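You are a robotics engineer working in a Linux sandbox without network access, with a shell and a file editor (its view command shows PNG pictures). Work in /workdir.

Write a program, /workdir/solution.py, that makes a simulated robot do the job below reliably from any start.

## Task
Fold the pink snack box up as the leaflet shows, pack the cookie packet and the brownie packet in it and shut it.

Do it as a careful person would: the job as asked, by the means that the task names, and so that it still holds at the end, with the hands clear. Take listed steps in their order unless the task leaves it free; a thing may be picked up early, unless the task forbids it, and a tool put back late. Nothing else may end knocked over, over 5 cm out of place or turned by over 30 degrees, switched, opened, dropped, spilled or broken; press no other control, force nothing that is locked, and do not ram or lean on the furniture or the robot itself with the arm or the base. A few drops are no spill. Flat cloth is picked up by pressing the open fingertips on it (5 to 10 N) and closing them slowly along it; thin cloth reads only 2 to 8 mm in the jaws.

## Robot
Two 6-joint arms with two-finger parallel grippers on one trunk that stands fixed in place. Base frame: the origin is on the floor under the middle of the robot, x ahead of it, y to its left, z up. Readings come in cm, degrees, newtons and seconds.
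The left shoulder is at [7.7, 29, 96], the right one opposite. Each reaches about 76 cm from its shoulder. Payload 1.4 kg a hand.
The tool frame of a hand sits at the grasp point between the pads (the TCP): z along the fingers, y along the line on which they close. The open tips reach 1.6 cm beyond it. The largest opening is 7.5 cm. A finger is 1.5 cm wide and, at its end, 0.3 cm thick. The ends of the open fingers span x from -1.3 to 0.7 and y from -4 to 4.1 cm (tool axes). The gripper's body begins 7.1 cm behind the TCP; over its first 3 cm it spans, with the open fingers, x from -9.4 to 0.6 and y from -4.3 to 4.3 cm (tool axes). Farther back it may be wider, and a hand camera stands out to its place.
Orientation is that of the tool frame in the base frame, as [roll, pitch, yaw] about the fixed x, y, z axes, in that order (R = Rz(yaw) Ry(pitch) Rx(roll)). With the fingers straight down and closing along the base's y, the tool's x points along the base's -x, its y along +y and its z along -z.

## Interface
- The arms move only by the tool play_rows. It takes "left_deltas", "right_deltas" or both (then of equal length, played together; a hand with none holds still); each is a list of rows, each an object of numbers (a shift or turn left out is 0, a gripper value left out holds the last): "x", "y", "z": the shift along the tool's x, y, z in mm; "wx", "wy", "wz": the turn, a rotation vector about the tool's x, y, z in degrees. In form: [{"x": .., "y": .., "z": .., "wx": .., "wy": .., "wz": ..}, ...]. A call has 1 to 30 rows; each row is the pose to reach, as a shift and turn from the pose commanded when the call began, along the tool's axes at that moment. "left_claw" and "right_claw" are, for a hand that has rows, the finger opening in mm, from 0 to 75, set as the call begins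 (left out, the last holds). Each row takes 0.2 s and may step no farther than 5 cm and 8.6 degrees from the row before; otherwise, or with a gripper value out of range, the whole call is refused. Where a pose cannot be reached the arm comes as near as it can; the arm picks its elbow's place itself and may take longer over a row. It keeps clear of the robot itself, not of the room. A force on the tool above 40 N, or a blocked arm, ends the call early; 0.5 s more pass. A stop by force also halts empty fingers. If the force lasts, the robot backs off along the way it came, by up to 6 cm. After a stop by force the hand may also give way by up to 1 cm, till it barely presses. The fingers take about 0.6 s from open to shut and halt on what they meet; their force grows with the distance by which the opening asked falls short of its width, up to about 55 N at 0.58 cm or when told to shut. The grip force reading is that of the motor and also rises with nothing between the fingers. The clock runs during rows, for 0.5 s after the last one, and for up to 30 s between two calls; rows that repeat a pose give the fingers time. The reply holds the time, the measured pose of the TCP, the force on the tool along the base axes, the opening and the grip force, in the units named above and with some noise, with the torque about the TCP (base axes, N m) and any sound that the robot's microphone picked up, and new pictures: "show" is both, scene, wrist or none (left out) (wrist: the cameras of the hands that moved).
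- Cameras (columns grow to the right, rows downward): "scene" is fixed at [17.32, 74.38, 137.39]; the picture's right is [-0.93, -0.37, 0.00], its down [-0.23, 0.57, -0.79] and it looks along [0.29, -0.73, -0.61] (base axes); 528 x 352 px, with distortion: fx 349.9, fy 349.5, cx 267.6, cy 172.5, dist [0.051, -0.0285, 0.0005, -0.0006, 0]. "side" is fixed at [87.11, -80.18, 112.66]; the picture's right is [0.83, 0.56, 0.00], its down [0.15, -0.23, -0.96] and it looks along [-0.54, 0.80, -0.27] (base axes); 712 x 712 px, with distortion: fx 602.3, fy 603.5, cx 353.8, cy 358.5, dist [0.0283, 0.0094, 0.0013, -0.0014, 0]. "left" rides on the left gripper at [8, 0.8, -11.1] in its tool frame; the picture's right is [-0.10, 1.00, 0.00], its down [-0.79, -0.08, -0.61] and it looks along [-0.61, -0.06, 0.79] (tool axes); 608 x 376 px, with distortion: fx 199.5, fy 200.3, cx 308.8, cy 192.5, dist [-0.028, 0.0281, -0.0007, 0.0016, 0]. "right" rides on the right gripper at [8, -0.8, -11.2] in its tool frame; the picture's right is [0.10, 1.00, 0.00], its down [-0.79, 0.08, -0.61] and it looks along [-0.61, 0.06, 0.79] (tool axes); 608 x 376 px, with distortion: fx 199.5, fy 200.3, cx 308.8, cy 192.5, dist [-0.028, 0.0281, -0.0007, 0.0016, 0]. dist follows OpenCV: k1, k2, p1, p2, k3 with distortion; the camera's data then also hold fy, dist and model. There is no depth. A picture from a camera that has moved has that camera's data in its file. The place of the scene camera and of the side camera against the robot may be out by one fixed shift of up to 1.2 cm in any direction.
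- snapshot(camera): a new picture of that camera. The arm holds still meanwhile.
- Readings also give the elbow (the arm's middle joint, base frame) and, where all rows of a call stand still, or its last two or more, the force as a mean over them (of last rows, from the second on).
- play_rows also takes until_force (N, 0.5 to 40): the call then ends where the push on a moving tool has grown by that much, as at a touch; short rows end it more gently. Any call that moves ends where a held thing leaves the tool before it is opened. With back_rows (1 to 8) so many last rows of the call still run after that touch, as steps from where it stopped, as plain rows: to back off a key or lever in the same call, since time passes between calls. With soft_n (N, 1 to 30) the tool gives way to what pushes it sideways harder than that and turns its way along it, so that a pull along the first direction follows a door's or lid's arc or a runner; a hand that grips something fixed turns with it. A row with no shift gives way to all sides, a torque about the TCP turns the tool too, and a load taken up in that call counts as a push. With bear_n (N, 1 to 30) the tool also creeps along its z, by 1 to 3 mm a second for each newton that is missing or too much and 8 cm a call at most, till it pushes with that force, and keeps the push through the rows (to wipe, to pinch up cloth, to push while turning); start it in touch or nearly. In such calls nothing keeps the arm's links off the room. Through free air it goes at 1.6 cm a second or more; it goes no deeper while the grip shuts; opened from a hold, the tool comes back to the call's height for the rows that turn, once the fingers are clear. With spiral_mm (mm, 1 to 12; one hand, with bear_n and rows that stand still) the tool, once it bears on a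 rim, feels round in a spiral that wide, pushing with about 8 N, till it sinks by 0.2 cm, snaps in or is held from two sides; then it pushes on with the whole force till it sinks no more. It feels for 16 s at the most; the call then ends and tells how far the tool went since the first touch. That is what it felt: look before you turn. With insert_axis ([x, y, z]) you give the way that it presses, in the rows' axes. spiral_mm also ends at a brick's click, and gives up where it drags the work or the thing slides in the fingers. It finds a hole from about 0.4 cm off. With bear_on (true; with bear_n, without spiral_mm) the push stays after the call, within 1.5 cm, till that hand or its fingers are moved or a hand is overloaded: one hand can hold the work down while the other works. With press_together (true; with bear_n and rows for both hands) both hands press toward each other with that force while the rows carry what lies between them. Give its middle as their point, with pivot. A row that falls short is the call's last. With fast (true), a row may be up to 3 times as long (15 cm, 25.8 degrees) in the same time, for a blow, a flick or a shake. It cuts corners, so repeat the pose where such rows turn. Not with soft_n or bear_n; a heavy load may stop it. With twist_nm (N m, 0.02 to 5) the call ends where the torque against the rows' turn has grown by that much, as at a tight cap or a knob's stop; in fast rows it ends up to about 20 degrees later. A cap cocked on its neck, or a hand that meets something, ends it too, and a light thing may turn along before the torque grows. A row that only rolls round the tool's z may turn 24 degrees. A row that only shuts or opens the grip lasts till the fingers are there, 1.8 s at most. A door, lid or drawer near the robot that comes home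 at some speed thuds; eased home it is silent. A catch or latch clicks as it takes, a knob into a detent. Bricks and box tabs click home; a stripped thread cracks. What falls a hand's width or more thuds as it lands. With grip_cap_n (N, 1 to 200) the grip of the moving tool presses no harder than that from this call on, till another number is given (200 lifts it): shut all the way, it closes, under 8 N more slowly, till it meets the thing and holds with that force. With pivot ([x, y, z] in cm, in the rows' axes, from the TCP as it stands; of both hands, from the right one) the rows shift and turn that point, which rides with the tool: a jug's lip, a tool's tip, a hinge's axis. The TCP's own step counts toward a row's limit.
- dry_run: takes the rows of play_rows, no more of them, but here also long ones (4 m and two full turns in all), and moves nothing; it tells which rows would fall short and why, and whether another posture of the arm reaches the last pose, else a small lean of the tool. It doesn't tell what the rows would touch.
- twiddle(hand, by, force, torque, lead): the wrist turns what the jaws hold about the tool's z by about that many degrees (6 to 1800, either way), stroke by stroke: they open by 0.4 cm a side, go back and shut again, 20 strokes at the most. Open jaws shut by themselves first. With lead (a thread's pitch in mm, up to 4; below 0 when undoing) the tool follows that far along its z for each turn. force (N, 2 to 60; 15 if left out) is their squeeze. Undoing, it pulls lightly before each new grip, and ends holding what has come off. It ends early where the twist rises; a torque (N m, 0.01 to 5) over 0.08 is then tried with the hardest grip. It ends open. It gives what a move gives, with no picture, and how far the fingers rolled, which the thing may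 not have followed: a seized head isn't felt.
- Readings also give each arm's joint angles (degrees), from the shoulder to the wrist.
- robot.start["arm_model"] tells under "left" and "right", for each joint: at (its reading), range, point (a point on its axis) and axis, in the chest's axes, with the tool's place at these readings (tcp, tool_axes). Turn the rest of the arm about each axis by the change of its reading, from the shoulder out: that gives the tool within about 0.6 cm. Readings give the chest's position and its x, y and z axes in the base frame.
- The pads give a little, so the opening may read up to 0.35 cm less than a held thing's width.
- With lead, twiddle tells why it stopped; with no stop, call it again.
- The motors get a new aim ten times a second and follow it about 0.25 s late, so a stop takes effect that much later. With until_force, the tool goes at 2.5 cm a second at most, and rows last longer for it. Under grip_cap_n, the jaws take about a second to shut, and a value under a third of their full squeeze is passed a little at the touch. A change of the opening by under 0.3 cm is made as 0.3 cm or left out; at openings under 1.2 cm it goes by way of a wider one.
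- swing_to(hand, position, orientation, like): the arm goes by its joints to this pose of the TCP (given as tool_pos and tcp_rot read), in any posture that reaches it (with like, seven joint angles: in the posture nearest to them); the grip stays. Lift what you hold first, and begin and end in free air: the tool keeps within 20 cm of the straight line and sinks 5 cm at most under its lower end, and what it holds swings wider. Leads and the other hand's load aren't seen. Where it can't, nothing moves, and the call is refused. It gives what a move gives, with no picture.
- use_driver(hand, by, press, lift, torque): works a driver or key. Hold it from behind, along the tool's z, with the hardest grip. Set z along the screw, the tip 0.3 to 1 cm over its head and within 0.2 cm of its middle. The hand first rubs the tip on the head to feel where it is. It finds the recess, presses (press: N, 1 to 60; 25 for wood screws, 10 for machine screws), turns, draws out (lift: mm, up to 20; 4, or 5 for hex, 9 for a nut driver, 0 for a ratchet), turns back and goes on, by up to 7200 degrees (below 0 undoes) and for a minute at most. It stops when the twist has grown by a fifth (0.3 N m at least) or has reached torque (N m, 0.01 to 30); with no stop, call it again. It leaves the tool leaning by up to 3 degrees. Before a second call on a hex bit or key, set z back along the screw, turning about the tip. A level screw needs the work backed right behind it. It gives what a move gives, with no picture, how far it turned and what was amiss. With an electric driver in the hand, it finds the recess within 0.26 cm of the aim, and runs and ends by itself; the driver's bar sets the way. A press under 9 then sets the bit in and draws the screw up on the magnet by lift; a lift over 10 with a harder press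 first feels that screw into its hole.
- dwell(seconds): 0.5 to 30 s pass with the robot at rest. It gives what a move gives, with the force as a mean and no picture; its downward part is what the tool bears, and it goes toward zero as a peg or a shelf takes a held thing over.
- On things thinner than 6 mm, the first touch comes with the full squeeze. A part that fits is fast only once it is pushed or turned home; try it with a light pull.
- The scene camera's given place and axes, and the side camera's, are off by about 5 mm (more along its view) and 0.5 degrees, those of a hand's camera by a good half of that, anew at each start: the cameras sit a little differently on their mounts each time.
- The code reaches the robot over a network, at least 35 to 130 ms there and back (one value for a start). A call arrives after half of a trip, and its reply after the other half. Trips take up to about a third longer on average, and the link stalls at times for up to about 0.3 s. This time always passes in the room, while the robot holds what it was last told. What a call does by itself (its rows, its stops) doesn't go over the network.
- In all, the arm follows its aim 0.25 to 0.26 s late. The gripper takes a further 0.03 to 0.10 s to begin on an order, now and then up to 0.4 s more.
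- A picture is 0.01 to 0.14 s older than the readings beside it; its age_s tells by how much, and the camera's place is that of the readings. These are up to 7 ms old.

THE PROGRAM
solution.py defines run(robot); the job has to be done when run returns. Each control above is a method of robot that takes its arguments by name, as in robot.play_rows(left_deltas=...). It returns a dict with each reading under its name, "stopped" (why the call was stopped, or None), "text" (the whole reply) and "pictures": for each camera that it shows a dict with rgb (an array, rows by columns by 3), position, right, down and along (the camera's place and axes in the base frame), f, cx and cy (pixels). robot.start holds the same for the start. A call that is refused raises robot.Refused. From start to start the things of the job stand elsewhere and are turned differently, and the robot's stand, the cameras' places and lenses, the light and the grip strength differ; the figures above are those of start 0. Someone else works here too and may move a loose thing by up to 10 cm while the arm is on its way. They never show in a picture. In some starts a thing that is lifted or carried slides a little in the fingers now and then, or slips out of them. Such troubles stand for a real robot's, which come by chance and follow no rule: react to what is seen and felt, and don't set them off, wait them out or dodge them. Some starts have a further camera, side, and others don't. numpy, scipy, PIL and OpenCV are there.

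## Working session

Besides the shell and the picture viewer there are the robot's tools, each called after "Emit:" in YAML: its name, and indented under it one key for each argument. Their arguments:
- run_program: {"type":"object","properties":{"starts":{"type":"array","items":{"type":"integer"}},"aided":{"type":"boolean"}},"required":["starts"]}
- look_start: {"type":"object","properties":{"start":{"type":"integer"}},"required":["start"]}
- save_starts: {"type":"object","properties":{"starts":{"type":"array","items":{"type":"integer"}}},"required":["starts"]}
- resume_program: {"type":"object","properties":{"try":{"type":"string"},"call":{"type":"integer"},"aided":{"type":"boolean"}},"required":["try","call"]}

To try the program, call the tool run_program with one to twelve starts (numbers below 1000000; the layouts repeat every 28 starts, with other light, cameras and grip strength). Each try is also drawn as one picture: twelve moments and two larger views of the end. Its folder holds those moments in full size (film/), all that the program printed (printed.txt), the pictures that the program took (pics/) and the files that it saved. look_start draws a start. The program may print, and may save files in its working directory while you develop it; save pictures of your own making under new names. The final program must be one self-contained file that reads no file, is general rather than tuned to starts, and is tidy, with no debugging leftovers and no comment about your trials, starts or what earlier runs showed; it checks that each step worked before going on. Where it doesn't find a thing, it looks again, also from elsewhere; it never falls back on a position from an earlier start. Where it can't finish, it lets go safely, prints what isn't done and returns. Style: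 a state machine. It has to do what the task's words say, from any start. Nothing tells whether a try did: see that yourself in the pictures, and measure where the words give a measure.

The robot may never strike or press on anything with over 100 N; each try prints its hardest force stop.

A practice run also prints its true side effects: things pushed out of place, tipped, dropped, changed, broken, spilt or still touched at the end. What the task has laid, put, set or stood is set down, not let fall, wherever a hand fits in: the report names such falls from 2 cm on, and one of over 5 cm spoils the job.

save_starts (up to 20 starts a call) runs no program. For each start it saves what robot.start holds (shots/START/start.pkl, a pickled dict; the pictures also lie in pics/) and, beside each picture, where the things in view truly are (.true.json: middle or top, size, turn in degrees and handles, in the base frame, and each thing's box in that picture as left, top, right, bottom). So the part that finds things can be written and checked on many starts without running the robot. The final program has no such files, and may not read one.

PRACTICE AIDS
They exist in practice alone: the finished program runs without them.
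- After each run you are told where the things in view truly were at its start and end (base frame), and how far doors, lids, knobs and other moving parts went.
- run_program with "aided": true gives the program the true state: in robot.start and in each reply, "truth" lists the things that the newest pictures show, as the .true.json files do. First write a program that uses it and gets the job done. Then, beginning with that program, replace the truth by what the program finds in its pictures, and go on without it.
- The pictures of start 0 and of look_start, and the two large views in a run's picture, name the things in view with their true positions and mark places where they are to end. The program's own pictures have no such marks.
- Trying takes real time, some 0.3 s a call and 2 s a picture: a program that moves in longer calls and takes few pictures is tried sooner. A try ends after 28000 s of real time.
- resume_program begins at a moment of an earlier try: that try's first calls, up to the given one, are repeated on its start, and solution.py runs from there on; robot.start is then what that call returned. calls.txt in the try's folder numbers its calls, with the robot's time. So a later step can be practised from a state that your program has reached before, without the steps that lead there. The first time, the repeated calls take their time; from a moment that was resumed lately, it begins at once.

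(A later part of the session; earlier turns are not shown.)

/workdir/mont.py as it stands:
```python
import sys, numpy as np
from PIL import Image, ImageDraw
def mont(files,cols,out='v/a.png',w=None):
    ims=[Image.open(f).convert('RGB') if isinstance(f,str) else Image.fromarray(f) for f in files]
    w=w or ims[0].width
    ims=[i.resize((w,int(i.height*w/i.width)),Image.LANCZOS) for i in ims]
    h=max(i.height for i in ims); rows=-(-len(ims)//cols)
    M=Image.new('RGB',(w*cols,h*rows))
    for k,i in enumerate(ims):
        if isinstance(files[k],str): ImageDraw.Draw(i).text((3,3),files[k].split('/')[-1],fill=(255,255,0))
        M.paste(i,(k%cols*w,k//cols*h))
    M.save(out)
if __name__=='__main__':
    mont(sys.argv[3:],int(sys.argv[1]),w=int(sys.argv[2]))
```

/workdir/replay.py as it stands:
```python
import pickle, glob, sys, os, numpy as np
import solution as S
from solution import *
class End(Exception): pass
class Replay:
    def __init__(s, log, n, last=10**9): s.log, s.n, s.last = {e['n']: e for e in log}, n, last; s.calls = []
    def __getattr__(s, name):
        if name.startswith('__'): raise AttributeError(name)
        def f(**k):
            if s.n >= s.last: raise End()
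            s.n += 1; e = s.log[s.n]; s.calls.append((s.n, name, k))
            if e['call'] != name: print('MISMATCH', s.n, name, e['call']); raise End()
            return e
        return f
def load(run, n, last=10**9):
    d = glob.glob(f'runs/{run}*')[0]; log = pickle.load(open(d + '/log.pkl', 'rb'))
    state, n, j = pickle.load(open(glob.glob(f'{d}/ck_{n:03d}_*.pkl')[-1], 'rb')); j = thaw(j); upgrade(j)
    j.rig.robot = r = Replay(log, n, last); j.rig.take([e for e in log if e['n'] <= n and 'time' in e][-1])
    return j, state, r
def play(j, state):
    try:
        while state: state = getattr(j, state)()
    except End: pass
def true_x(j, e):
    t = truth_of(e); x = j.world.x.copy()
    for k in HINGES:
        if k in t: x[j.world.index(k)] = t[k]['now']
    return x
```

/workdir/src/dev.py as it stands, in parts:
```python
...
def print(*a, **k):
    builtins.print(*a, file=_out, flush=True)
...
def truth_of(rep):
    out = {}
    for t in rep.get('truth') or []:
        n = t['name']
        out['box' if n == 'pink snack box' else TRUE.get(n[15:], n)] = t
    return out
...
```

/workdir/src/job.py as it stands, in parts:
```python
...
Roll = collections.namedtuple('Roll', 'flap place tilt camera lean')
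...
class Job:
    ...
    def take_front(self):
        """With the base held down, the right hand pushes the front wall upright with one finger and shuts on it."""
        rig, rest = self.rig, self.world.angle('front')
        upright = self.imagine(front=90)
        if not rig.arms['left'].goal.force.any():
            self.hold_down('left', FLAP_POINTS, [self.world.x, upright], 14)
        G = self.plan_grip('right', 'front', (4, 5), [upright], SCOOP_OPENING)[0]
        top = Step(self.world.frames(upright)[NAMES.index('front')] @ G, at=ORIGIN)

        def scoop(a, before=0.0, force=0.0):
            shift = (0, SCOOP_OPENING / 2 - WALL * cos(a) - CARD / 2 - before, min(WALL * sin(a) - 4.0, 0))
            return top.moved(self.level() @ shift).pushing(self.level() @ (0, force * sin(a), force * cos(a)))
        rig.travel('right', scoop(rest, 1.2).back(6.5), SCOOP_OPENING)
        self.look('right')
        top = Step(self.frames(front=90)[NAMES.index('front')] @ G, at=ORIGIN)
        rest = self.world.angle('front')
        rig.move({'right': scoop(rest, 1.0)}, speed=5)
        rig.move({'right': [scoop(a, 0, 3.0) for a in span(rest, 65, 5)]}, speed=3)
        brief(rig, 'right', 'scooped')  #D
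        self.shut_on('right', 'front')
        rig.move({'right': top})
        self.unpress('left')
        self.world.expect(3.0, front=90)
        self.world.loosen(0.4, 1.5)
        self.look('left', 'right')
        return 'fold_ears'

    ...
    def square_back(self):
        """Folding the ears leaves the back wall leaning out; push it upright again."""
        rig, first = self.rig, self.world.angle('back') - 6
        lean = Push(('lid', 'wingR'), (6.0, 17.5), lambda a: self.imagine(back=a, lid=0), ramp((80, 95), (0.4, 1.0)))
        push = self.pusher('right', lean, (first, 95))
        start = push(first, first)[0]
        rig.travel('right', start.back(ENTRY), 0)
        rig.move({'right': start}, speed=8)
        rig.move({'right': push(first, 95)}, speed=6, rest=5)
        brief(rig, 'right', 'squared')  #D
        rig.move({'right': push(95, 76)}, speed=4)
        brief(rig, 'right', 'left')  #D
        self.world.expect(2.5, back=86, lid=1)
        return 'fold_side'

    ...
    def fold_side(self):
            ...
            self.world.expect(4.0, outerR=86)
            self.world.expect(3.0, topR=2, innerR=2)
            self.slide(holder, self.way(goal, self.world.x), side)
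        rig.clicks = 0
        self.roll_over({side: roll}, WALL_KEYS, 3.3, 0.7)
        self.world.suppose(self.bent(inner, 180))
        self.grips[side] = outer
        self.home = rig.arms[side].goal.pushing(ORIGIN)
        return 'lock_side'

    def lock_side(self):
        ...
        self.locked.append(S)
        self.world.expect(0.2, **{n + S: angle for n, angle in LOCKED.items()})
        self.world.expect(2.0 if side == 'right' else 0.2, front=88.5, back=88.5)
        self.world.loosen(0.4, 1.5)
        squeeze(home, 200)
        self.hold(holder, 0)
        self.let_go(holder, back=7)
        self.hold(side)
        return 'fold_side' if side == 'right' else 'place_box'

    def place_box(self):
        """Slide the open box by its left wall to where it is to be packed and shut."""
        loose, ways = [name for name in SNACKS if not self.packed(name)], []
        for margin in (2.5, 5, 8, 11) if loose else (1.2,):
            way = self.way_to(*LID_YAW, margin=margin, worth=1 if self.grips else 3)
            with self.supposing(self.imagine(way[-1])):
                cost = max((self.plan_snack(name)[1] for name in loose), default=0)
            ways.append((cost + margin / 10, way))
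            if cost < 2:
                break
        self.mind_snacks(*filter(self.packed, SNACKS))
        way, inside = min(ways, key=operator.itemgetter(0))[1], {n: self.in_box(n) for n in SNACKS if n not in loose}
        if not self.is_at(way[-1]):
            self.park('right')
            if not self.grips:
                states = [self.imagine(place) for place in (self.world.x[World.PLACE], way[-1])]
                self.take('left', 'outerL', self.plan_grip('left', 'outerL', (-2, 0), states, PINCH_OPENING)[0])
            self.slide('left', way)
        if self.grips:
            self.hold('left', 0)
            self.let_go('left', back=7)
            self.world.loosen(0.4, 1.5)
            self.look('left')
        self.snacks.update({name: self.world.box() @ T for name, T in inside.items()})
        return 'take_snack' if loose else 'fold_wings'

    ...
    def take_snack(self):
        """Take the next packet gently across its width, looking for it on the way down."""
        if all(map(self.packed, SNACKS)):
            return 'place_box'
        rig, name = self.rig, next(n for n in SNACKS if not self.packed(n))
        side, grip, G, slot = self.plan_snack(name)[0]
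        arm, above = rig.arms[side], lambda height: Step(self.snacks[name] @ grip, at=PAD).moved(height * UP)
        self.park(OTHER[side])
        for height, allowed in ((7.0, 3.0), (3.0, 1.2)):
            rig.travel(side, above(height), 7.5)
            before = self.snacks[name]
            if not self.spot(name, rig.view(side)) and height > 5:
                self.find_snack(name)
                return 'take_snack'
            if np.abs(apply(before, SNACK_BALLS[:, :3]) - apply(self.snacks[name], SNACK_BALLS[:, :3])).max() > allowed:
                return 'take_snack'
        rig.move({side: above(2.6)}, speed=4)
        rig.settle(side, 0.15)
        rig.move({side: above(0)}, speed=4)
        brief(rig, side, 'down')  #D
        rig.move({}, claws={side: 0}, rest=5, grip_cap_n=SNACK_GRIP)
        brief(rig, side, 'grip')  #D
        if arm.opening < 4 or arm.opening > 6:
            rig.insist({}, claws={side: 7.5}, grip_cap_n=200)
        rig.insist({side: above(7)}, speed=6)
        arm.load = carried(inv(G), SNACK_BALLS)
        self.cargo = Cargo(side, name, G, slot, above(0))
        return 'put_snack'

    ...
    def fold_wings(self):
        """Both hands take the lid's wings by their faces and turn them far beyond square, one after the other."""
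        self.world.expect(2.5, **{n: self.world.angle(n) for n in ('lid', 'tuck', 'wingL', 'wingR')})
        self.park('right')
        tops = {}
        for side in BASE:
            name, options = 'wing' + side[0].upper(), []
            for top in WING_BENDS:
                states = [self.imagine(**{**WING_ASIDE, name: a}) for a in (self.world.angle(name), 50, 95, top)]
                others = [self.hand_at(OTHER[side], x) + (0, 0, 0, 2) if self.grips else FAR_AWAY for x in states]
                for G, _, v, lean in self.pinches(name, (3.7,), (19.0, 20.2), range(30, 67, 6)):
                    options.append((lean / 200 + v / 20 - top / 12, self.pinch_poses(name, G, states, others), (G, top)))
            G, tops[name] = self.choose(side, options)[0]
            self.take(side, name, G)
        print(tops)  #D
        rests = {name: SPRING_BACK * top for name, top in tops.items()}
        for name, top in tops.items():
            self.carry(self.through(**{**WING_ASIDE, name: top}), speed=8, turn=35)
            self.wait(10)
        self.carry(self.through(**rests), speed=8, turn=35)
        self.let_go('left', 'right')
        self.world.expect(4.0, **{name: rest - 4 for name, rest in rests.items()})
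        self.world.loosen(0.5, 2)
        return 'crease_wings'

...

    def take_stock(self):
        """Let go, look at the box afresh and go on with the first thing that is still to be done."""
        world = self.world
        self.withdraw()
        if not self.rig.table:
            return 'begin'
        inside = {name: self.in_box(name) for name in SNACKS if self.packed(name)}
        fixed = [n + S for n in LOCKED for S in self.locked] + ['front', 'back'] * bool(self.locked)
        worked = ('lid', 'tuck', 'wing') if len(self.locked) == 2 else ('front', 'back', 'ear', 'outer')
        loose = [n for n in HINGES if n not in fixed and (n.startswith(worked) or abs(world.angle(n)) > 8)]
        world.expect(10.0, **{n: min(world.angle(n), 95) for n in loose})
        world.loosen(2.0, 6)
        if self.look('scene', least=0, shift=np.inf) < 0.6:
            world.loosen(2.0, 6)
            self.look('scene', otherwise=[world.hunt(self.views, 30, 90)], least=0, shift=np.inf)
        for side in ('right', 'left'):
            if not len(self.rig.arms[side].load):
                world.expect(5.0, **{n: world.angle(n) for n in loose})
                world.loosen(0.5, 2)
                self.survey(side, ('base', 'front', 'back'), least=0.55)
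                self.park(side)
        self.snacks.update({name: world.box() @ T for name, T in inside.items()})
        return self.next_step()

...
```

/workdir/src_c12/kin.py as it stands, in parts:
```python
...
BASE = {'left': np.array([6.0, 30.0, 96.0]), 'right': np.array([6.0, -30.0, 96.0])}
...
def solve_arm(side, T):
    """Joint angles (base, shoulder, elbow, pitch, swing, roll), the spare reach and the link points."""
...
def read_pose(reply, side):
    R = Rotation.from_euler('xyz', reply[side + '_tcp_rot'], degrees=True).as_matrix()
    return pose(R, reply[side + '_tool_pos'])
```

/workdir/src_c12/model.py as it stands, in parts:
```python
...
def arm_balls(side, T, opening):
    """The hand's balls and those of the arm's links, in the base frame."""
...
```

```bash
cd /workdir && rm -rf src_c14 && cp -r src src_c14 && for s in 58 59 77 56 60 63 65 67 68 70 73 79; do echo "--- $s"; grep -hE "Setback|Not done|Traceback|Error|STOP" runs/038_start$s/out.txt | cut -c1-110 | uniq -c | head -12; grep -E "^==" runs/038_start$s/out.txt | awk '{printf "%s:%s ", $2, $6}' | sed 's/take_snack/TS/g; s/put_snack/PS/g; s/take_stock/STOCK/g; s/place_box/PB/g; s/fold_wings/FW/g; s/crease_wings/CW/g; s/fold_ears/FE/g; s/fold_side/FS/g; s/lock_side/LS/g' | cut -d' ' -f4- | sed 's/[0-9]*:\(prop_lid\|raise_front\|raise_back\|hand_over\|square_back\|LS\|PS\) //g'; echo; done
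```

```text
--- 58
      1 279 STOP stopped in row 22 (left hand): the arm was blocked (arm near the other arm); the commanded pose is no
      3 Setback in crease_wings: the box has shifted
      1 462 STOP stopped in row 5 (left hand): the force on the tool passed its limit at 45 N (the readings are from a
      1 Setback in put_snack: the box is not as it should be
      1 Not done: the brownie packet is not in the box; the lid is not shut
19:lift_ear 40:place_blank 82:set_back 93:take_front 103:FE 136:FE 157:FS 181:FS 205:PB 215:TS 239:TS 262:TS 262:PB 262:FW 285:CW 292:FW 313:CW 320:STOCK 332:PB 349:FW 370:CW 377:STOCK 389:PB 405:TS 405:PB 405:FW 426:CW 433:STOCK 443:PB 443:TS 446:TS 449:TS 452:TS 468:STOCK 478:CW 478:give_up 479:None 

--- 59
19:lift_ear 39:place_blank 80:set_back 91:take_front 101:FE 129:FE 150:FS 184:FS 208:PB 218:TS 239:TS 260:TS 260:PB 260:FW 283:CW 301:fold_tuck 322:lower_lid 333:tuck_in 352:finish 356:None 

--- 77
      1 Not done: the walls are not folded up and locked; the cookie packet is not in the box; the brownie packet is n
13:calibrate 19:find_blank 23:calibrate 29:find_blank 33:calibrate 39:find_blank 39:give_up 41:None 

--- 56
      1 Setback in fold_tuck: the box has shifted
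19:lift_ear 39:place_blank 80:set_back 91:take_front 101:FE 129:FE 150:FS 184:FS 208:PB 218:TS 239:TS 262:TS 262:PB 262:FW 284:CW 302:fold_tuck 306:STOCK 320:CW 336:fold_tuck 358:lower_lid 369:tuck_in 390:finish 394:None 

--- 60
      1 Setback in crease_wings: the box has shifted
      1 Setback in fold_tuck: the fingers have missed the card
19:lift_ear 41:place_blank 83:set_back 95:take_front 105:FE 133:FE 154:FS 187:FS 215:PB 225:TS 249:TS 269:TS 269:PB 269:FW 291:CW 298:STOCK 311:PB 327:TS 351:TS 373:TS 373:PB 373:FW 395:CW 411:fold_tuck 420:STOCK 435:CW 452:fold_tuck 472:lower_lid 484:tuck_in 505:finish 509:None 

--- 63
      1 Setback in map_table: the brownie packet is not to be seen
31:STOCK 33:begin 37:find_blank 37:calibrate 51:map_table 53:lift_ear 74:place_blank 115:set_back 129:take_front 139:FE 167:FE 188:FS 222:FS 250:PB 260:TS 280:TS 303:TS 303:PB 303:FW 324:CW 341:fold_tuck 361:lower_lid 373:tuck_in 392:finish 396:None 

--- 65
      1 Setback in place_blank: the fingers have missed the card
      5 Setback in place_blank: the box has shifted
      1 Not done: the walls are not folded up and locked; the cookie packet is not in the box; the brownie packet is n
19:lift_ear 42:place_blank 51:STOCK 62:place_blank 72:STOCK 83:place_blank 86:STOCK 95:place_blank 98:STOCK 107:place_blank 117:STOCK 128:place_blank 131:STOCK 140:place_blank 140:give_up 141:None 

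--- 67
19:lift_ear 42:place_blank 86:set_back 100:take_front 110:FE 143:FE 164:FS 206:FS 234:PB 244:TS 266:TS 287:TS 287:PB 287:FW 309:CW 331:fold_tuck 350:lower_lid 361:tuck_in 380:finish 384:None 

--- 68
19:lift_ear 41:place_blank 82:set_back 93:take_front 103:FE 130:FE 151:FS 180:FS 208:PB 218:TS 242:TS 247:TS 270:TS 270:PB 270:FW 291:CW 309:fold_tuck 328:lower_lid 339:tuck_in 360:finish 364:None 

--- 70
      3 Setback in crease_wings: the box has shifted
      1 Not done: the lid is not shut
23:lift_ear 43:place_blank 86:set_back 97:take_front 107:FE 135:FE 156:FS 185:FS 209:PB 219:TS 242:TS 262:TS 262:PB 262:FW 285:CW 292:STOCK 304:PB 320:TS 320:PB 320:FW 341:CW 348:STOCK 360:PB 377:TS 377:PB 377:FW 399:CW 406:STOCK 418:PB 434:TS 434:PB 434:give_up 436:None 

--- 73
      1 Setback in fold_tuck: the fingers have missed the card
      2 Setback in take_stock: the box is not as it should be
19:lift_ear 41:place_blank 83:set_back 94:take_front 104:FE 138:FE 160:FS 189:FS 213:PB 223:TS 245:TS 266:TS 266:PB 266:FW 288:CW 309:fold_tuck 318:STOCK 330:STOCK 337:STOCK 349:CW 366:fold_tuck 386:lower_lid 400:tuck_in 421:tuck_in 442:tuck_in 461:tuck_in 480:finish 484:None 

--- 79
      2 Setback in crease_wings: the box has shifted
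      3 Setback in place_box: the fingers have missed the card
      1 Not done: the brownie packet is not in the box; the lid is not shut
21:lift_ear 43:place_blank 86:set_back 100:take_front 110:FE 138:FE 159:FS 192:FS 216:PB 226:TS 247:TS 268:TS 268:PB 268:FW 289:CW 296:STOCK 309:PB 324:TS 324:PB 324:FW 345:CW 352:STOCK 365:PB 372:STOCK 384:PB 389:STOCK 401:PB 406:STOCK 417:PB 417:give_up 418:None 
```

```bash
cd /workdir && cat > seg.sh <<'E'
#!/bin/bash
# seg.sh RUN FROM TO : log lines between two checkpoints
awk -v a=$2 -v b=$3 '/^== /{n=$2+0; if(n>=b&&on){print substr($0,1,60); exit} if(n>=a&&!on){on=1; print substr($0,1,40); next} if(on){print substr($0,1,40); next}} on{print substr($0,1,170)}' runs/$1*/out.txt
E
chmod +x seg.sh; ./seg.sh 038_start70 262 304; ./seg.sh 038_start79 268 296; ./seg.sh 038_start59 260 322
```

```text
== 262 t617 c150 -> take_snack F=89 B=89
== 262 t617 c150 -> place_box F=89 B=89 
way [ 42.   7. -89.] -> [ 42.   7. -89.] -2.6 -2.6
== 262 t617 c150 -> fold_wings F=89 B=89
265 look  l 0.81 n106 d -0.2,-0.8,-0.9  
270 round l -11.3,6.8,14.4 F 0,-0,-0 w 2.46 
271 shut l -11.3,6.7,14.4 F 0,-0,-0 w 0.21 wL=1 co=42.5,4.9,77.3,-90 br=42.3,11.5,77.3,-83 box=42.0,8.1,-88
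272 look  l 0.78 n116 d -0.1,-0.9,-2.0  
274 look  r 0.71 n95 d -0.1,-0.9,-1.8  
276 round r 11.3,6.4,14.3 F -0,0,-0 w 2.57 co=42.5,4.9,77.4,-90 br=42.3,11.5,77.4,-83
277 shut r 11.3,6.4,14.3 F -0,0,-0 w 0.2 wR=2
278 look  r 0.83 n84 d 0.0,-1.0,-1.7 wL=3/1 
{'wingL': 138, 'wingR': 128}
279   >> left hand out of reach, approached as far as the arm can: row 22 (row 22: the arm would meet the other arm; short by 2.6 cm and 4.0 degrees)
279 carried l -5.6,2.6,14.6 F -0,0,-0 w 0.21 B=90 lid=-1 wR=14 wL=136 co=41.7,5.2,77.4,-88 br=41.3,11.8,77.4,-81 box=41.1,8.4,-86
279 carried r 10.9,5.2,14.6 F 0,-0,0 w 0.2 
281 carried l -12.2,5.1,15.1 F 4,5,-3 w 0.2 lid=0 tuck=0 wR=124 wL=33 co=43.3,6.3,77.6,-91,t2 br=43.2,12.9,77.8,-84,t2 box=42.8,9.6,-89,t2,z76.5
281 carried r 4.8,3.9,14.7 F 0,1,-1 w 0.2 
283 carried l -10.3,2.0,16.0 F 3,11,-9 w 0.2 lid=-3 wR=73 wL=80 co=42.2,7.4,77.9,-89,t4 br=41.9,14.0,78.4,-82,t4 box=41.7,10.7,-87,t4,z76.9
283 carried r 7.3,2.9,15.0 F 3,-3,2 w 0.21 
== 285 t680 c155 -> crease_wings lid=-1 
{'left': Roll(flap='wingL', place=17.5, tilt=-20, camera=1, lean=0), 'right': Roll(flap='wingR', place=19.0, tilt=-20, camera=-1, lean=0)}
291 look  l+r 0.91 n234 d 0.1,-1.0,-1.4  
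Setback in crease_wings: the box has shifted
== 292 t700 c163 -> take_stock lid=-2 eb
298 look  s 0.65 n61 d 0.2,-0.9,-1.0  
300 look  r 0.85 n157 d 0.1,-0.9,-1.9 wR=2/67 
303 look  l 0.97 n163 d 0.2,-1.0,-1.5 wL=60/54 
stock {'front': 89, 'back': 88, 'ear_fR': 90, 'ear_bR': 90, 'outerR': 90, 'topR': 84, 'innerR': 96, 'wingR': 68, 'ear_fL': 90, 'ear_bL': 90, 'outerL': 90, 'topL': 84, 'in
== 304 t754 c193 -> place_box efR=90 ebR=90 oR=90 tR=84 iR=9
== 268 t636 c165 -> take_snack F=89 B=89
== 268 t636 c165 -> place_box F=89 B=89 
way [ 41.   5. -88.] -> [ 41.   5. -88.] -3.0 -3.0
== 268 t636 c165 -> fold_wings F=89 B=89
271 look  l 0.72 n80 d -1.6,-0.9,-1.3  
273 round l -11.3,6.4,14.0 F -1,0,0 w 2.46 
274 shut l -11.3,6.4,14.0 F -1,0,0 w 0.21 co=43.7,2.1,77.4,-85 br=43.3,8.9,77.4,-88
275 look  l 0.78 n80 d -1.5,-0.8,-1.2  
277 look  r 0.72 n91 d -1.5,-0.9,-1.5  
280 round r 11.4,6.5,14.2 F -0,0,-0 w 2.6 lid=-1 co=43.6,2.1,77.4,-85
281 shut r 11.4,6.5,14.2 F -0,0,-0 w 0.21 wR=2 wL=-1 co=43.8,2.0,77.4,-84 br=43.3,8.8,77.4,-87 box=42.7,5.6,-86
282 look  r 0.83 n78 d -1.6,-1.0,-1.9  
{'wingL': 138, 'wingR': 133}
283   >> left hand out of reach, approached as far as the arm can: row 21 (row 21: the arm would meet the other arm; short by 0.1 cm and 3.0 degrees)
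283 carried l -6.0,2.7,14.3 F -0,0,0 w 0.21 lid=-2 wR=15 wL=134 co=43.0,2.6,77.4,-82,t1 br=42.3,9.4,77.5,-85,t1 box=41.8,6.2,-84,t1,z76.2
283 carried r 10.7,5.3,14.6 F -0,0,-0 w 0.21 
285 carried l -12.3,5.4,14.8 F 6,5,-4 w 0.21 lid=0 wR=131 wL=30 co=44.7,3.6,77.6,-85,t2 br=44.3,10.4,77.8,-88,t2 box=43.7,7.2,-87,t2,z76.5
285 carried r 4.5,4.5,14.6 F 1,0,-0 w 0.21 
287 carried l -10.3,2.0,15.5 F 4,11,-8 w 0.21 lid=-2 wR=79 wL=76 co=43.5,4.5,77.8,-81,t5 br=42.7,11.3,78.3,-84,t5 box=42.3,8.2,-83,t5,z76.8
287 carried r 7.0,3.1,14.9 F 3,-4,2 w 0.21 
== 289 t696 c169 -> crease_wings efR=90 
{'left': Roll(flap='wingL', place=17.5, tilt=-20, camera=1, lean=0), 'right': Roll(flap='wingR', place=19.0, tilt=-20, camera=-1, lean=0)}
295 look  l+r 0.90 n227 d -1.7,-0.9,-1.3 wR=72/67 
Setback in crease_wings: the box has shifted
== 296 t719 c180 -> take_stock lid=-2 ebR=90 oR=90 tR=82 wR=
== 260 t632 c154 -> take_snack F=89 B=89
== 260 t632 c154 -> place_box F=89 B=89 
way [ 41.   5. -89.] -> [ 41.   5. -89.] -2.9 -2.9
== 260 t632 c154 -> fold_wings F=89 B=89
263 look  l 0.75 n96 d -0.8,0.8,1.1  
265 round l -11.4,6.4,14.2 F 0,0,-0 w 2.44 
266 shut l -11.4,6.4,14.2 F 0,0,-0 w 0.22 co=42.7,0.9,77.4,86 br=42.6,7.8,77.4,97
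267 look  l 0.82 n112 d -0.7,0.7,0.8 wL=-6/-0 
269 look  r 0.80 n101 d -0.7,0.6,0.9 wL=-4/-0 
274 round r 11.5,6.0,13.9 F 1,-0,0 w 2.59 co=42.7,0.8,77.4,86 br=42.5,7.8,77.4,97 box=41.8,4.3,-90
275 shut r 11.5,6.0,13.9 F 1,-0,0 w 0.22 co=42.6,0.9,77.4,86 box=41.8,4.4,-91
276 look  r 0.81 n110 d -0.9,0.8,2.0 wL=-4/0 
{'wingL': 138, 'wingR': 133}
277   >> left hand out of reach, approached as far as the arm can: row 22 (row 22: the arm would meet the other arm; short by 0.2 cm and 3.0 degrees)
277 carried l -5.5,2.5,14.6 F -0,0,-0 w 0.22 wR=17 wL=135 co=42.1,1.2,77.4,91,t1 br=41.4,8.1,77.5,102,t1 box=41.0,4.6,-86,t1,z76.3
277 carried r 11.3,5.2,14.0 F 0,-0,0 w 0.22 
279 carried l -12.7,3.9,14.8 F 8,9,-7 w 0.22 wR=131 wL=33 co=42.4,2.6,77.5,88,t1 br=42.2,9.5,77.6,98,t1 box=41.5,6.1,-89,t1,z76.3
279 carried r 4.0,3.2,14.4 F 1,3,-2 w 0.22 
281 carried l -10.0,0.3,15.2 F 3,13,-8 w 0.18 lid=-1 wR=78 wL=80 co=41.0,2.5,77.5,91,t2 br=40.4,9.4,77.7,101,t2 box=39.9,6.0,-86,t2,z76.4
281 carried r 7.6,1.4,14.2 F 2,-0,1 w 0.22 
== 283 t699 c161 -> crease_wings lid=-1 
{'left': Roll(flap='wingL', place=17.5, tilt=-20, camera=1, lean=0), 'right': Roll(flap='wingR', place=19.0, tilt=-20, camera=-1, lean=0)}
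289 look  l+r 0.73 n185 d -0.5,0.6,1.0 wR=75/72 
292 roll 82 l -8.3,2.8,11.5 F 1,0,0 w 4.59 lid=0 wR=85 wL=84
292 roll 82 r 8.1,2.6,13.3 F -1,0,-0 w 4.62 
293 roll 100 l -7.2,3.1,11.6 F 1,-0,0 w 4.29 lid=-1 wR=102 wL=102 co=41.1,2.2,77.4,89 br=40.6,9.2,77.4,100 box=40.1,5.7,-88
293 roll 100 r 7.2,2.9,13.0 F -2,1,-0 w 4.29 
294 roll 122 l -6.3,4.0,11.6 F 1,-1,-0 w 3.4 wR=111 wL=117 co=42.3,2.5,77.4,89 br=41.8,9.5,77.3,100 box=41.3,5.9,-87
294 roll 122 r 6.5,4.2,13.1 F -3,1,-0 w 3.33 
295 roll 140 l -5.8,4.7,11.6 F 2,-0,-0 w 2.44 B=90 wR=127 wL=135 co=42.2,2.4,77.3,90 br=41.7,9.5,77.3,101 box=41.2,5.9,-87
295 roll 140 r 6.1,5.1,13.0 F -3,0,-1 w 2.44 
296 shut l -5.3,6.6,11.4 F 4,1,-0 w 0.55 lid=0 wR=172 wL=172 co=42.3,2.6,77.3,90 br=41.7,9.6,77.3,102 box=41.2,6.0,-87
296 shut r 5.5,6.9,13.0 F -3,-0,-1 w 0.52 
301 unrolled r 11.8,1.4,14.2 F 0,-0,0 w 6.51 lid=-1 wR=99 co=42.0,1.7,77.3,90 br=41.4,8.7,77.3,102 box=41.0,5.1,-86
== 301 t737 c170 -> fold_tuck B=90 lid=-
tuck [[-0.41 -0.91  0.  ]
 [-3.   27.25  0.13]] 15 -15
302 carried l -6.1,5.0,12.0 F 0,0,-0 w 0.55 B=91 lid=11 co=42.1,1.7,77.4,91 br=41.4,8.7,77.4,103 box=41.1,5.1,-86
304 look  r 0.81 n46 d -0.8,0.7,0.4 lid=14/10 tuck=1/-1 wR=95/99 wL=176/172 
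308 round r -2.9,2.6,20.8 F 0,-0,-0 w 2.63 F=90 lid=10 co=42.3,1.5,77.4,92 br=41.4,8.5,77.4,104 box=41.2,4.9,-85
309 shut r -2.9,2.7,20.7 F 0,-0,0 w 0.22 tuck=3 co=42.3,1.6,77.4,92
310 look  r 0.99 n53 d -0.7,1.0,1.8 lid=14/10 wR=95/99 wL=176/172 
311 carried l -6.7,7.9,11.8 F -0,-1,1 w 0.55 B=90 lid=-4 tuck=105 co=42.7,1.6,78.0,93,t7 br=41.8,8.5,78.1,105,t7 box=41.5,4.9,-84,t7,z76.9
311 carried r -2.5,6.0,17.2 F 0,0,-0 w 0.22 
313 carried l -6.5,5.4,12.2 F -1,-0,-1 w 0.52 B=91 lid=8 tuck=62 co=43.3,1.6,77.5,93,t1 br=42.3,8.5,77.5,104,t1 box=42.2,4.9,-84,t1,z76.3
313 carried r -2.5,1.5,18.9 F -0,1,-0 w 0.22 
319 unrolled l -11.7,0.3,11.9 F -1,-0,0 w 6.44 lid=2 tuck=57 wL=104 co=43.0,1.6,77.3,95 br=41.8,8.5,77.3,107 box=41.8,4.9,-82
321 look  l 0.82 n126 d -1.2,0.6,0.9 wR=95/99 
== 322 t783 c185 -> lower_lid F=90 B=91 lid=2 tuck=57 tR=83 
```

```bash
cd /workdir && cat > t30.py <<'E'
from replay import *
run,a,b=sys.argv[1],int(sys.argv[2]),int(sys.argv[3])
L=pickle.load(open(f'runs/{run}/log.pkl','rb'))
for e in L:
    if a<=e['n']<=b and 'time' in e:
        print(e['n'],e['call'],round(e['time'],1), [l[:230] for l in e['text'].split('\n') if 'reach' in l or 'row' in l][:2])
        for h in BASE:
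            T=read_pose(e,h); C=e['cmd'][h]
            print('   ',h[0],'q',solve_arm(h,T)[0].round(),'cmd-read q',(solve_arm(h,C)[0]-solve_arm(h,T)[0]).round(1),'xyz',(C[:3,3]-T[:3,3]).round(1),'F',np.round(e[h+'_contact_force']),'q7',e[h+'_joint angles'][2])
        B=[arm_balls(h,read_pose(e,h),e[h+'_gripper_width']) for h in BASE]
        g=cdist(B[0][:,:3],B[1][:,:3])-B[0][:,3:]-B[1][:,3]; i,k=np.unravel_index(g.argmin(),g.shape); print('    gap',g.min().round(1),i,k, 'links',g[72:].min().round(1),g[:,72:].min().round(1),'cam',g[71].min().round(1),g[:,71].min().round(1))
E
python3 t30.py 038_start79 281 288; python3 t30.py 038_start70 279 279
```

```text
281 play_rows 659.7 []
    l q [-1. 35. 88. 51. 30. 83.] cmd-read q [-0.2 -1.3  0.6 -0.5 -0.1 -0.5] xyz [-0.1 -0.2  0.7] F [ 2.  1. -0.] q7 0.0
    r q [ 16.  34.  88.  29. 149. -61.] cmd-read q [ 0.3  1.1  0.8 -0.7 -0.8  0.5] xyz [-0.3  0.  -1.4] F [-0. -1.  3.] q7 0.0
    gap 19.0 1 25 links 31.5 32.5 cam 33.0 32.7
283 play_rows 665.1 ['left hand out of reach, approached as far as the arm can: row 21 (row 21: the arm would meet the other arm; short by 0.1 cm and 3.0 degrees)']
    l q [-43.  37.  83.  63. 149. -95.] cmd-read q [ 0.   4.4 -6.1  0.3  0.5  1.2] xyz [ 1.7 -1.4 -0.4] F [-2.  3. -1.] q7 0.0
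    r q [ 18.  25. 104.   6. 142. -41.] cmd-read q [-0.1 -1.7  0.6 -0.9 -1.1 -0.4] xyz [ 0.4 -0.3  1. ] F [ 4.  0. -1.] q7 0.0
    gap 6.0 72 63 links 6.0 12.8 cam 10.7 17.2
284 dwell 675.6 []
    l q [-43.  38.  82.  64. 149. -96.] cmd-read q [-0.1  1.2 -1.1 -0.6  0.5  1.2] xyz [ 0.4 -0.3 -0.3] F [-1.  3. -1.] q7 0.0
    r q [ 18.  25. 104.   6. 142. -41.] cmd-read q [ 0.2 -1.7 -0.   0.1 -0.8  0.3] xyz [0.1 0.1 1.2] F [ 4.  2. -1.] q7 0.0
    gap 5.9 72 63 links 5.9 12.7 cam 10.6 17.1
285 play_rows 680.1 []
    l q [ -4.  11. 125.  -4.  48.  34.] cmd-read q [ 0.1  3.  -1.6 -2.4 -0.9 -2.2] xyz [ 1.  -0.3 -0.5] F [-3. -3. -2.] q7 0.0
    r q [52. 52. 55. 65. 33. 92.] cmd-read q [-0.3  1.2 -0.5  1.3 -0.8 -0.6] xyz [ 0.  -0.6 -0.7] F [-4. -3.  0.] q7 0.0
    gap 6.5 60 66 links 12.2 7.6 cam 14.6 8.6
286 dwell 690.6 []
    l q [ -4.  12. 125.  -4.  48.  34.] cmd-read q [-0.   2.9 -1.4 -2.5 -0.8 -2.1] xyz [ 1.  -0.4 -0.5] F [-3. -2. -2.] q7 0.0
    r q [52. 52. 55. 65. 33. 91.] cmd-read q [-0.2  1.2 -0.4  1.4 -0.8 -0.3] xyz [-0.1 -0.7 -0.7] F [-2. -0.  3.] q7 0.0
    gap 6.5 60 66 links 12.2 7.6 cam 14.6 8.6
287 play_rows 693.2 []
    l q [-28.  -0. 138. -16. 110. -10.] cmd-read q [ 0.3  2.8 -1.3 -1.5 -1.2 -0.5] xyz [ 0.8 -0.6 -0.6] F [-2.  2. -1.] q7 0.0
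    r q [ 42.  15. 123. -22.  73.  18.] cmd-read q [ 0.  -2.1  0.4  1.3 -0.7 -0.5] xyz [-0.2 -0.5  0.9] F [3. 4. 1.] q7 0.0
    gap 8.7 60 59 links 15.8 17.4 cam 16.3 15.2
288 play_rows 694.4 []
    l q [-28.  -0. 138. -16. 110. -10.] cmd-read q [ 0.3  2.7 -1.3 -1.9 -1.3 -0.6] xyz [ 0.9 -0.7 -0.4] F [-2.  1. -1.] q7 0.0
    r q [ 42.  14. 124. -22.  73.  17.] cmd-read q [ 0.1 -2.   0.3  1.4 -0.1  0.2] xyz [-0.4 -0.2  0.9] F [ 2.  2. -1.] q7 0.0
    gap 8.8 60 59 links 15.9 17.4 cam 16.6 15.4
279 play_rows 649.1 ['left hand out of reach, approached as far as the arm can: row 22 (row 22: the arm would meet the other arm; short by 2.6 cm and 4.0 degrees)']
    l q [-39.  35.  87.  61. 148. -87.] cmd-read q [ 0.1  1.8 -2.  -4.5  0.4  5.6] xyz [ 1.5 -1.1 -0.4] F [-2.  3. -1.] q7 0.0
    r q [ 21.  27. 104.   5. 139. -37.] cmd-read q [ 0.  -1.7  0.6 -1.1 -1.1  0. ] xyz [ 0.4 -0.1  1.1] F [ 4.  2. -1.] q7 0.0
    gap 5.9 66 63 links 5.9 13.0 cam 10.9 18.2
```

```bash
cd /workdir && for s in 58 59 56 60 63 67 68 70 73 79; do echo "--- $s"; grep -A1 -E "^\{'wingL" runs/038_start$s/out.txt | grep -v '^--' | sed 's/.*short by/ short/; s/.*carried.*//' | tr '\n' ' ' | cut -c1-200; echo; python3 - <<E
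from replay import *
import re
txt=open('runs/038_start$s/out.txt').read(); L={e['n']:e for e in pickle.load(open('runs/038_start$s/log.pkl','rb'))}
def ang(n):
    o={}
    for m in range(n-6,n+1):
        o.update({k:round(v['now']) for k,v in truth_of(L[m]).items() if k.startswith('wing')})
    return o
for m in re.finditer(r"'left': Roll.*\n(?:.*\n)*?(\d+) look +l\+r.*\n((?:.*\n){1,12})",txt):
    n=int(m.group(1)); sh=re.findall(r'shut (\w) .*? w ([\d.]+)',m.group(2)); print('  ',n,ang(n),sh[:2] if 'roll' in m.group(2)[:20] else m.group(2)[:30].strip())
E
done
```

```text
--- 58
{'wingL': 138, 'wingR': 133} 279 STOP stopped in row 22 (left hand): the arm was blocked (arm near the other arm); the commanded pose is now the measured one {'wingL': 138, 'wingR': 128}  short 0.5 cm

   291 {'wingR': 76, 'wingL': 50} == 292 t740 c240 -> fold_wings
   319 {'wingR': 58, 'wingL': 43} Setback in crease_wings: the b
   376 {'wingR': 63, 'wingL': 28} Setback in crease_wings: the b
   432 {'wingR': 57, 'wingL': 64} Setback in crease_wings: the b
--- 59
{'wingL': 138, 'wingR': 133}  short 0.2 cm and 3.0 degrees) 

   289 {'wingR': 72, 'wingL': 69} [('l', '0.55'), ('r', '0.52')]
--- 56
{'wingL': 138, 'wingR': 133}  short 0.4 cm and 1.0 degrees) 

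   290 {'wingL': 68, 'wingR': 76} [('l', '0.49'), ('r', '0.63')]
   324 {'wingL': 101, 'wingR': 99} [('l', '0.61'), ('r', '0.55')]
--- 60
{'wingL': 138, 'wingR': 128}  short 1.7 cm and 3.0 degrees) {'wingL': 138, 'wingR': 128}  

   297 {'wingR': 69, 'wingL': 57} Setback in crease_wings: the b
   399 {'wingL': 70, 'wingR': 73} [('l', '0.63'), ('r', '0.43')]
   439 {'wingL': 92, 'wingR': 99} [('l', '0.63'), ('r', '0.53')]
--- 63
{'wingL': 138, 'wingR': 128}  short 0.3 cm and 1.0 degrees) 

   330 {'wingL': 66, 'wingR': 73} [('l', '0.61'), ('r', '0.42')]
--- 67
{'wingL': 138, 'wingR': 122}  short 0.7 cm and 1.0 degrees) 

   315 {'wingR': 69, 'wingL': 65} [('l', '0.6'), ('r', '0.43')]
--- 68
{'wingL': 138, 'wingR': 122}  

   297 {'wingR': 73, 'wingL': 64} [('l', '0.62'), ('r', '0.45')]
--- 70
{'wingL': 138, 'wingR': 128}  short 2.6 cm and 4.0 degrees) {'wingL': 138, 'wingR': 133}  short 0.3 cm and 5.0 degrees) {'wingL': 138, 'wingR': 128}  short 2.8 cm and 4.0 degrees) 

   291 {'wingR': 61, 'wingL': 56} Setback in crease_wings: the b
   347 {'wingR': 59, 'wingL': 50} Setback in crease_wings: the b
   405 {'wingR': 60, 'wingL': 64} Setback in crease_wings: the b
--- 73
{'wingL': 138, 'wingR': 133}  short 0.3 cm and 8.0 degrees) 

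   294 {'wingR': 70, 'wingL': 61} [('l', '0.45'), ('r', '0.57')]
   353 {'wingL': 103, 'wingR': 92} [('l', '0.61'), ('r', '0.49')]
--- 79
{'wingL': 138, 'wingR': 133}  short 0.1 cm and 3.0 degrees) {'wingL': 138, 'wingR': 133}  short 2.0 cm and 4.0 degrees) 

   295 {'wingR': 67, 'wingL': 46} Setback in crease_wings: the b
   351 {'wingR': 69, 'wingL': 47} Setback in crease_wings: the b
```

```bash
cd /workdir && ./seg.sh 038_start56 302 306; ./seg.sh 038_start60 411 420; ./seg.sh 038_start73 309 349
```

```text
== 302 t772 c195 -> fold_tuck B=90 lid=-
tuck [[-0.59 -0.81  0.  ]
 [-3.   27.25  0.13]] 5 -15
303 carried l -6.3,5.8,13.6 F 0,-0,-0 w 0.49 lid=4 co=40.5,-1.4,77.3,-89 br=40.9,5.9,77.3,-87
305 look  r 0.81 n59 d -0.1,-2.3,0.9 lid=6/4 tuck=-9/-0 wR=95/99 wL=175/172 
Setback in fold_tuck: the box has shifted
== 306 t788 c206 -> take_stock F=90 B=90 lid=4 tR=84 wR=99 e
== 411 t1026 c273 -> fold_tuck B=90 ebR=
tuck [[-0.41 -0.91  0.  ]
 [ 0.   27.25  0.13]] 15 -15
412 carried l -5.9,4.7,12.5 F 0,1,-1 w 0.59 B=91 lid=11 co=42.0,3.1,77.6,95,t1 br=41.7,10.2,77.5,91,t1 box=41.4,6.2,-87,t1,z76.4
414 look  r 0.67 n76 d 0.7,0.5,-0.2 wL=175/172 
419 round r 0.6,3.4,23.7 F -3,2,-7 w 2.64 tuck=-1 co=42.0,3.1,77.3,96 br=41.5,10.2,77.3,91 box=41.3,6.3,-87
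420 shut r 0.1,3.6,20.9 F 0,-1,0 w 0.0 tuck=2 co=42.0,3.1,77.4,96 br=41.5,10.2,77.4,91
Setback in fold_tuck: the fingers have missed the card
== 420 t1055 c288 -> take_stock F=90 B=91 lid=11 tuck=2 tR=8
== 309 t787 c270 -> fold_tuck B=90 lid=-
 plan fold_tuck r cost 3.6 worst 0/6 1.6 strain 1.4 ball 8 gap 0.0 tuck [  60   60  101  -81   47 -101]
tuck [[-0.41 -0.91  0.  ]
 [-3.   27.25  0.13]] 25 -8
310 carried l -5.8,3.8,12.0 F -1,-1,-0 w 0.38 B=92 lid=18 co=41.7,2.1,77.6,84,t2 br=42.6,9.1,77.6,88,t2 box=41.7,5.5,-96,t2,z76.4
312 look  r 0.67 n53 d -0.1,0.3,-0.4 lid=26/18 wR=95/99 wL=175/172 
317 round r -2.3,-0.2,22.4 F -3,4,-6 w 2.59 F=90 B=91 lid=17 tuck=-8 co=41.7,2.5,77.4,87 br=42.4,9.5,77.4,90 box=41.6,5.8,-94
318 shut r -3.1,0.5,21.1 F -0,-0,-2 w 0.0 lid=20 tuck=4 co=41.7,2.5,77.4,86 br=42.5,9.5,77.4,89 box=41.8,5.9,-95
Setback in fold_tuck: the fingers have missed the card
== 318 t818 c289 -> take_stock F=90 B=91
326 look  s 0.78 n11 d 2.6,2.8,-13.9 lid=28 wR=95/99 wL=95/103 
327 look  s 0.76 n12 d 2.5,2.9,-15.6 lid=28 wR=95/99 wL=97/103 
329 look  r 0.24 n102 d 2.5,2.9,-15.6 lid=28/9 wR=95/99 wL=97/103 
Setback in take_stock: the box is not as it should be
== 330 t895 c347 -> take_stock F=90 B=91
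333 look  s 0.75 n11 d 2.6,3.0,-15.3 lid=28 wR=95/99 wL=96/103 
334 look  s 0.75 n11 d 2.6,3.0,-15.9 lid=29 wR=95/99 wL=97/103 
336 look  r 0.52 n158 d 1.0,0.3,-5.6 tuck=-5/1 wR=89/92 
Setback in take_stock: the box is not as it should be
== 337 t962 c404 -> take_stock F=90 B=90
342 look  s 0.93 n13 d 0.9,0.8,-2.1 lid=13 tuck=-8/1 wR=89/92 
343 look  s 0.95 n13 d 1.0,0.8,-1.3 lid=14 tuck=-8/1 wR=89/92 
345 look  r 0.97 n150 d 0.1,-0.0,-0.3 tuck=-7/1 
348 look  l 0.89 n181 d 0.0,-0.3,-0.7 tuck=-7/1 
stock {'front': 89, 'back': 89, 'lid': 9, 'tuck': -7, 'ear_fR': 90, 'ear_bR': 90, 'outerR': 89, 'topR': 84, 'innerR': 96, 'wingR': 92, 'ear_fL': 90, 'ear_bL': 90, 'outerL
== 349 t1020 c442 -> crease_wings tuck=1 efR=90 ebR=90 oR=90
```

```bash
cd /workdir && python3 mont.py 2 1216 runs/038_start60/o414_right.jpg runs/038_start73/o312_right.jpg runs/038_start56/o305_right.jpg runs/038_start59/o304_right.jpg
```

```text
(no output)
```

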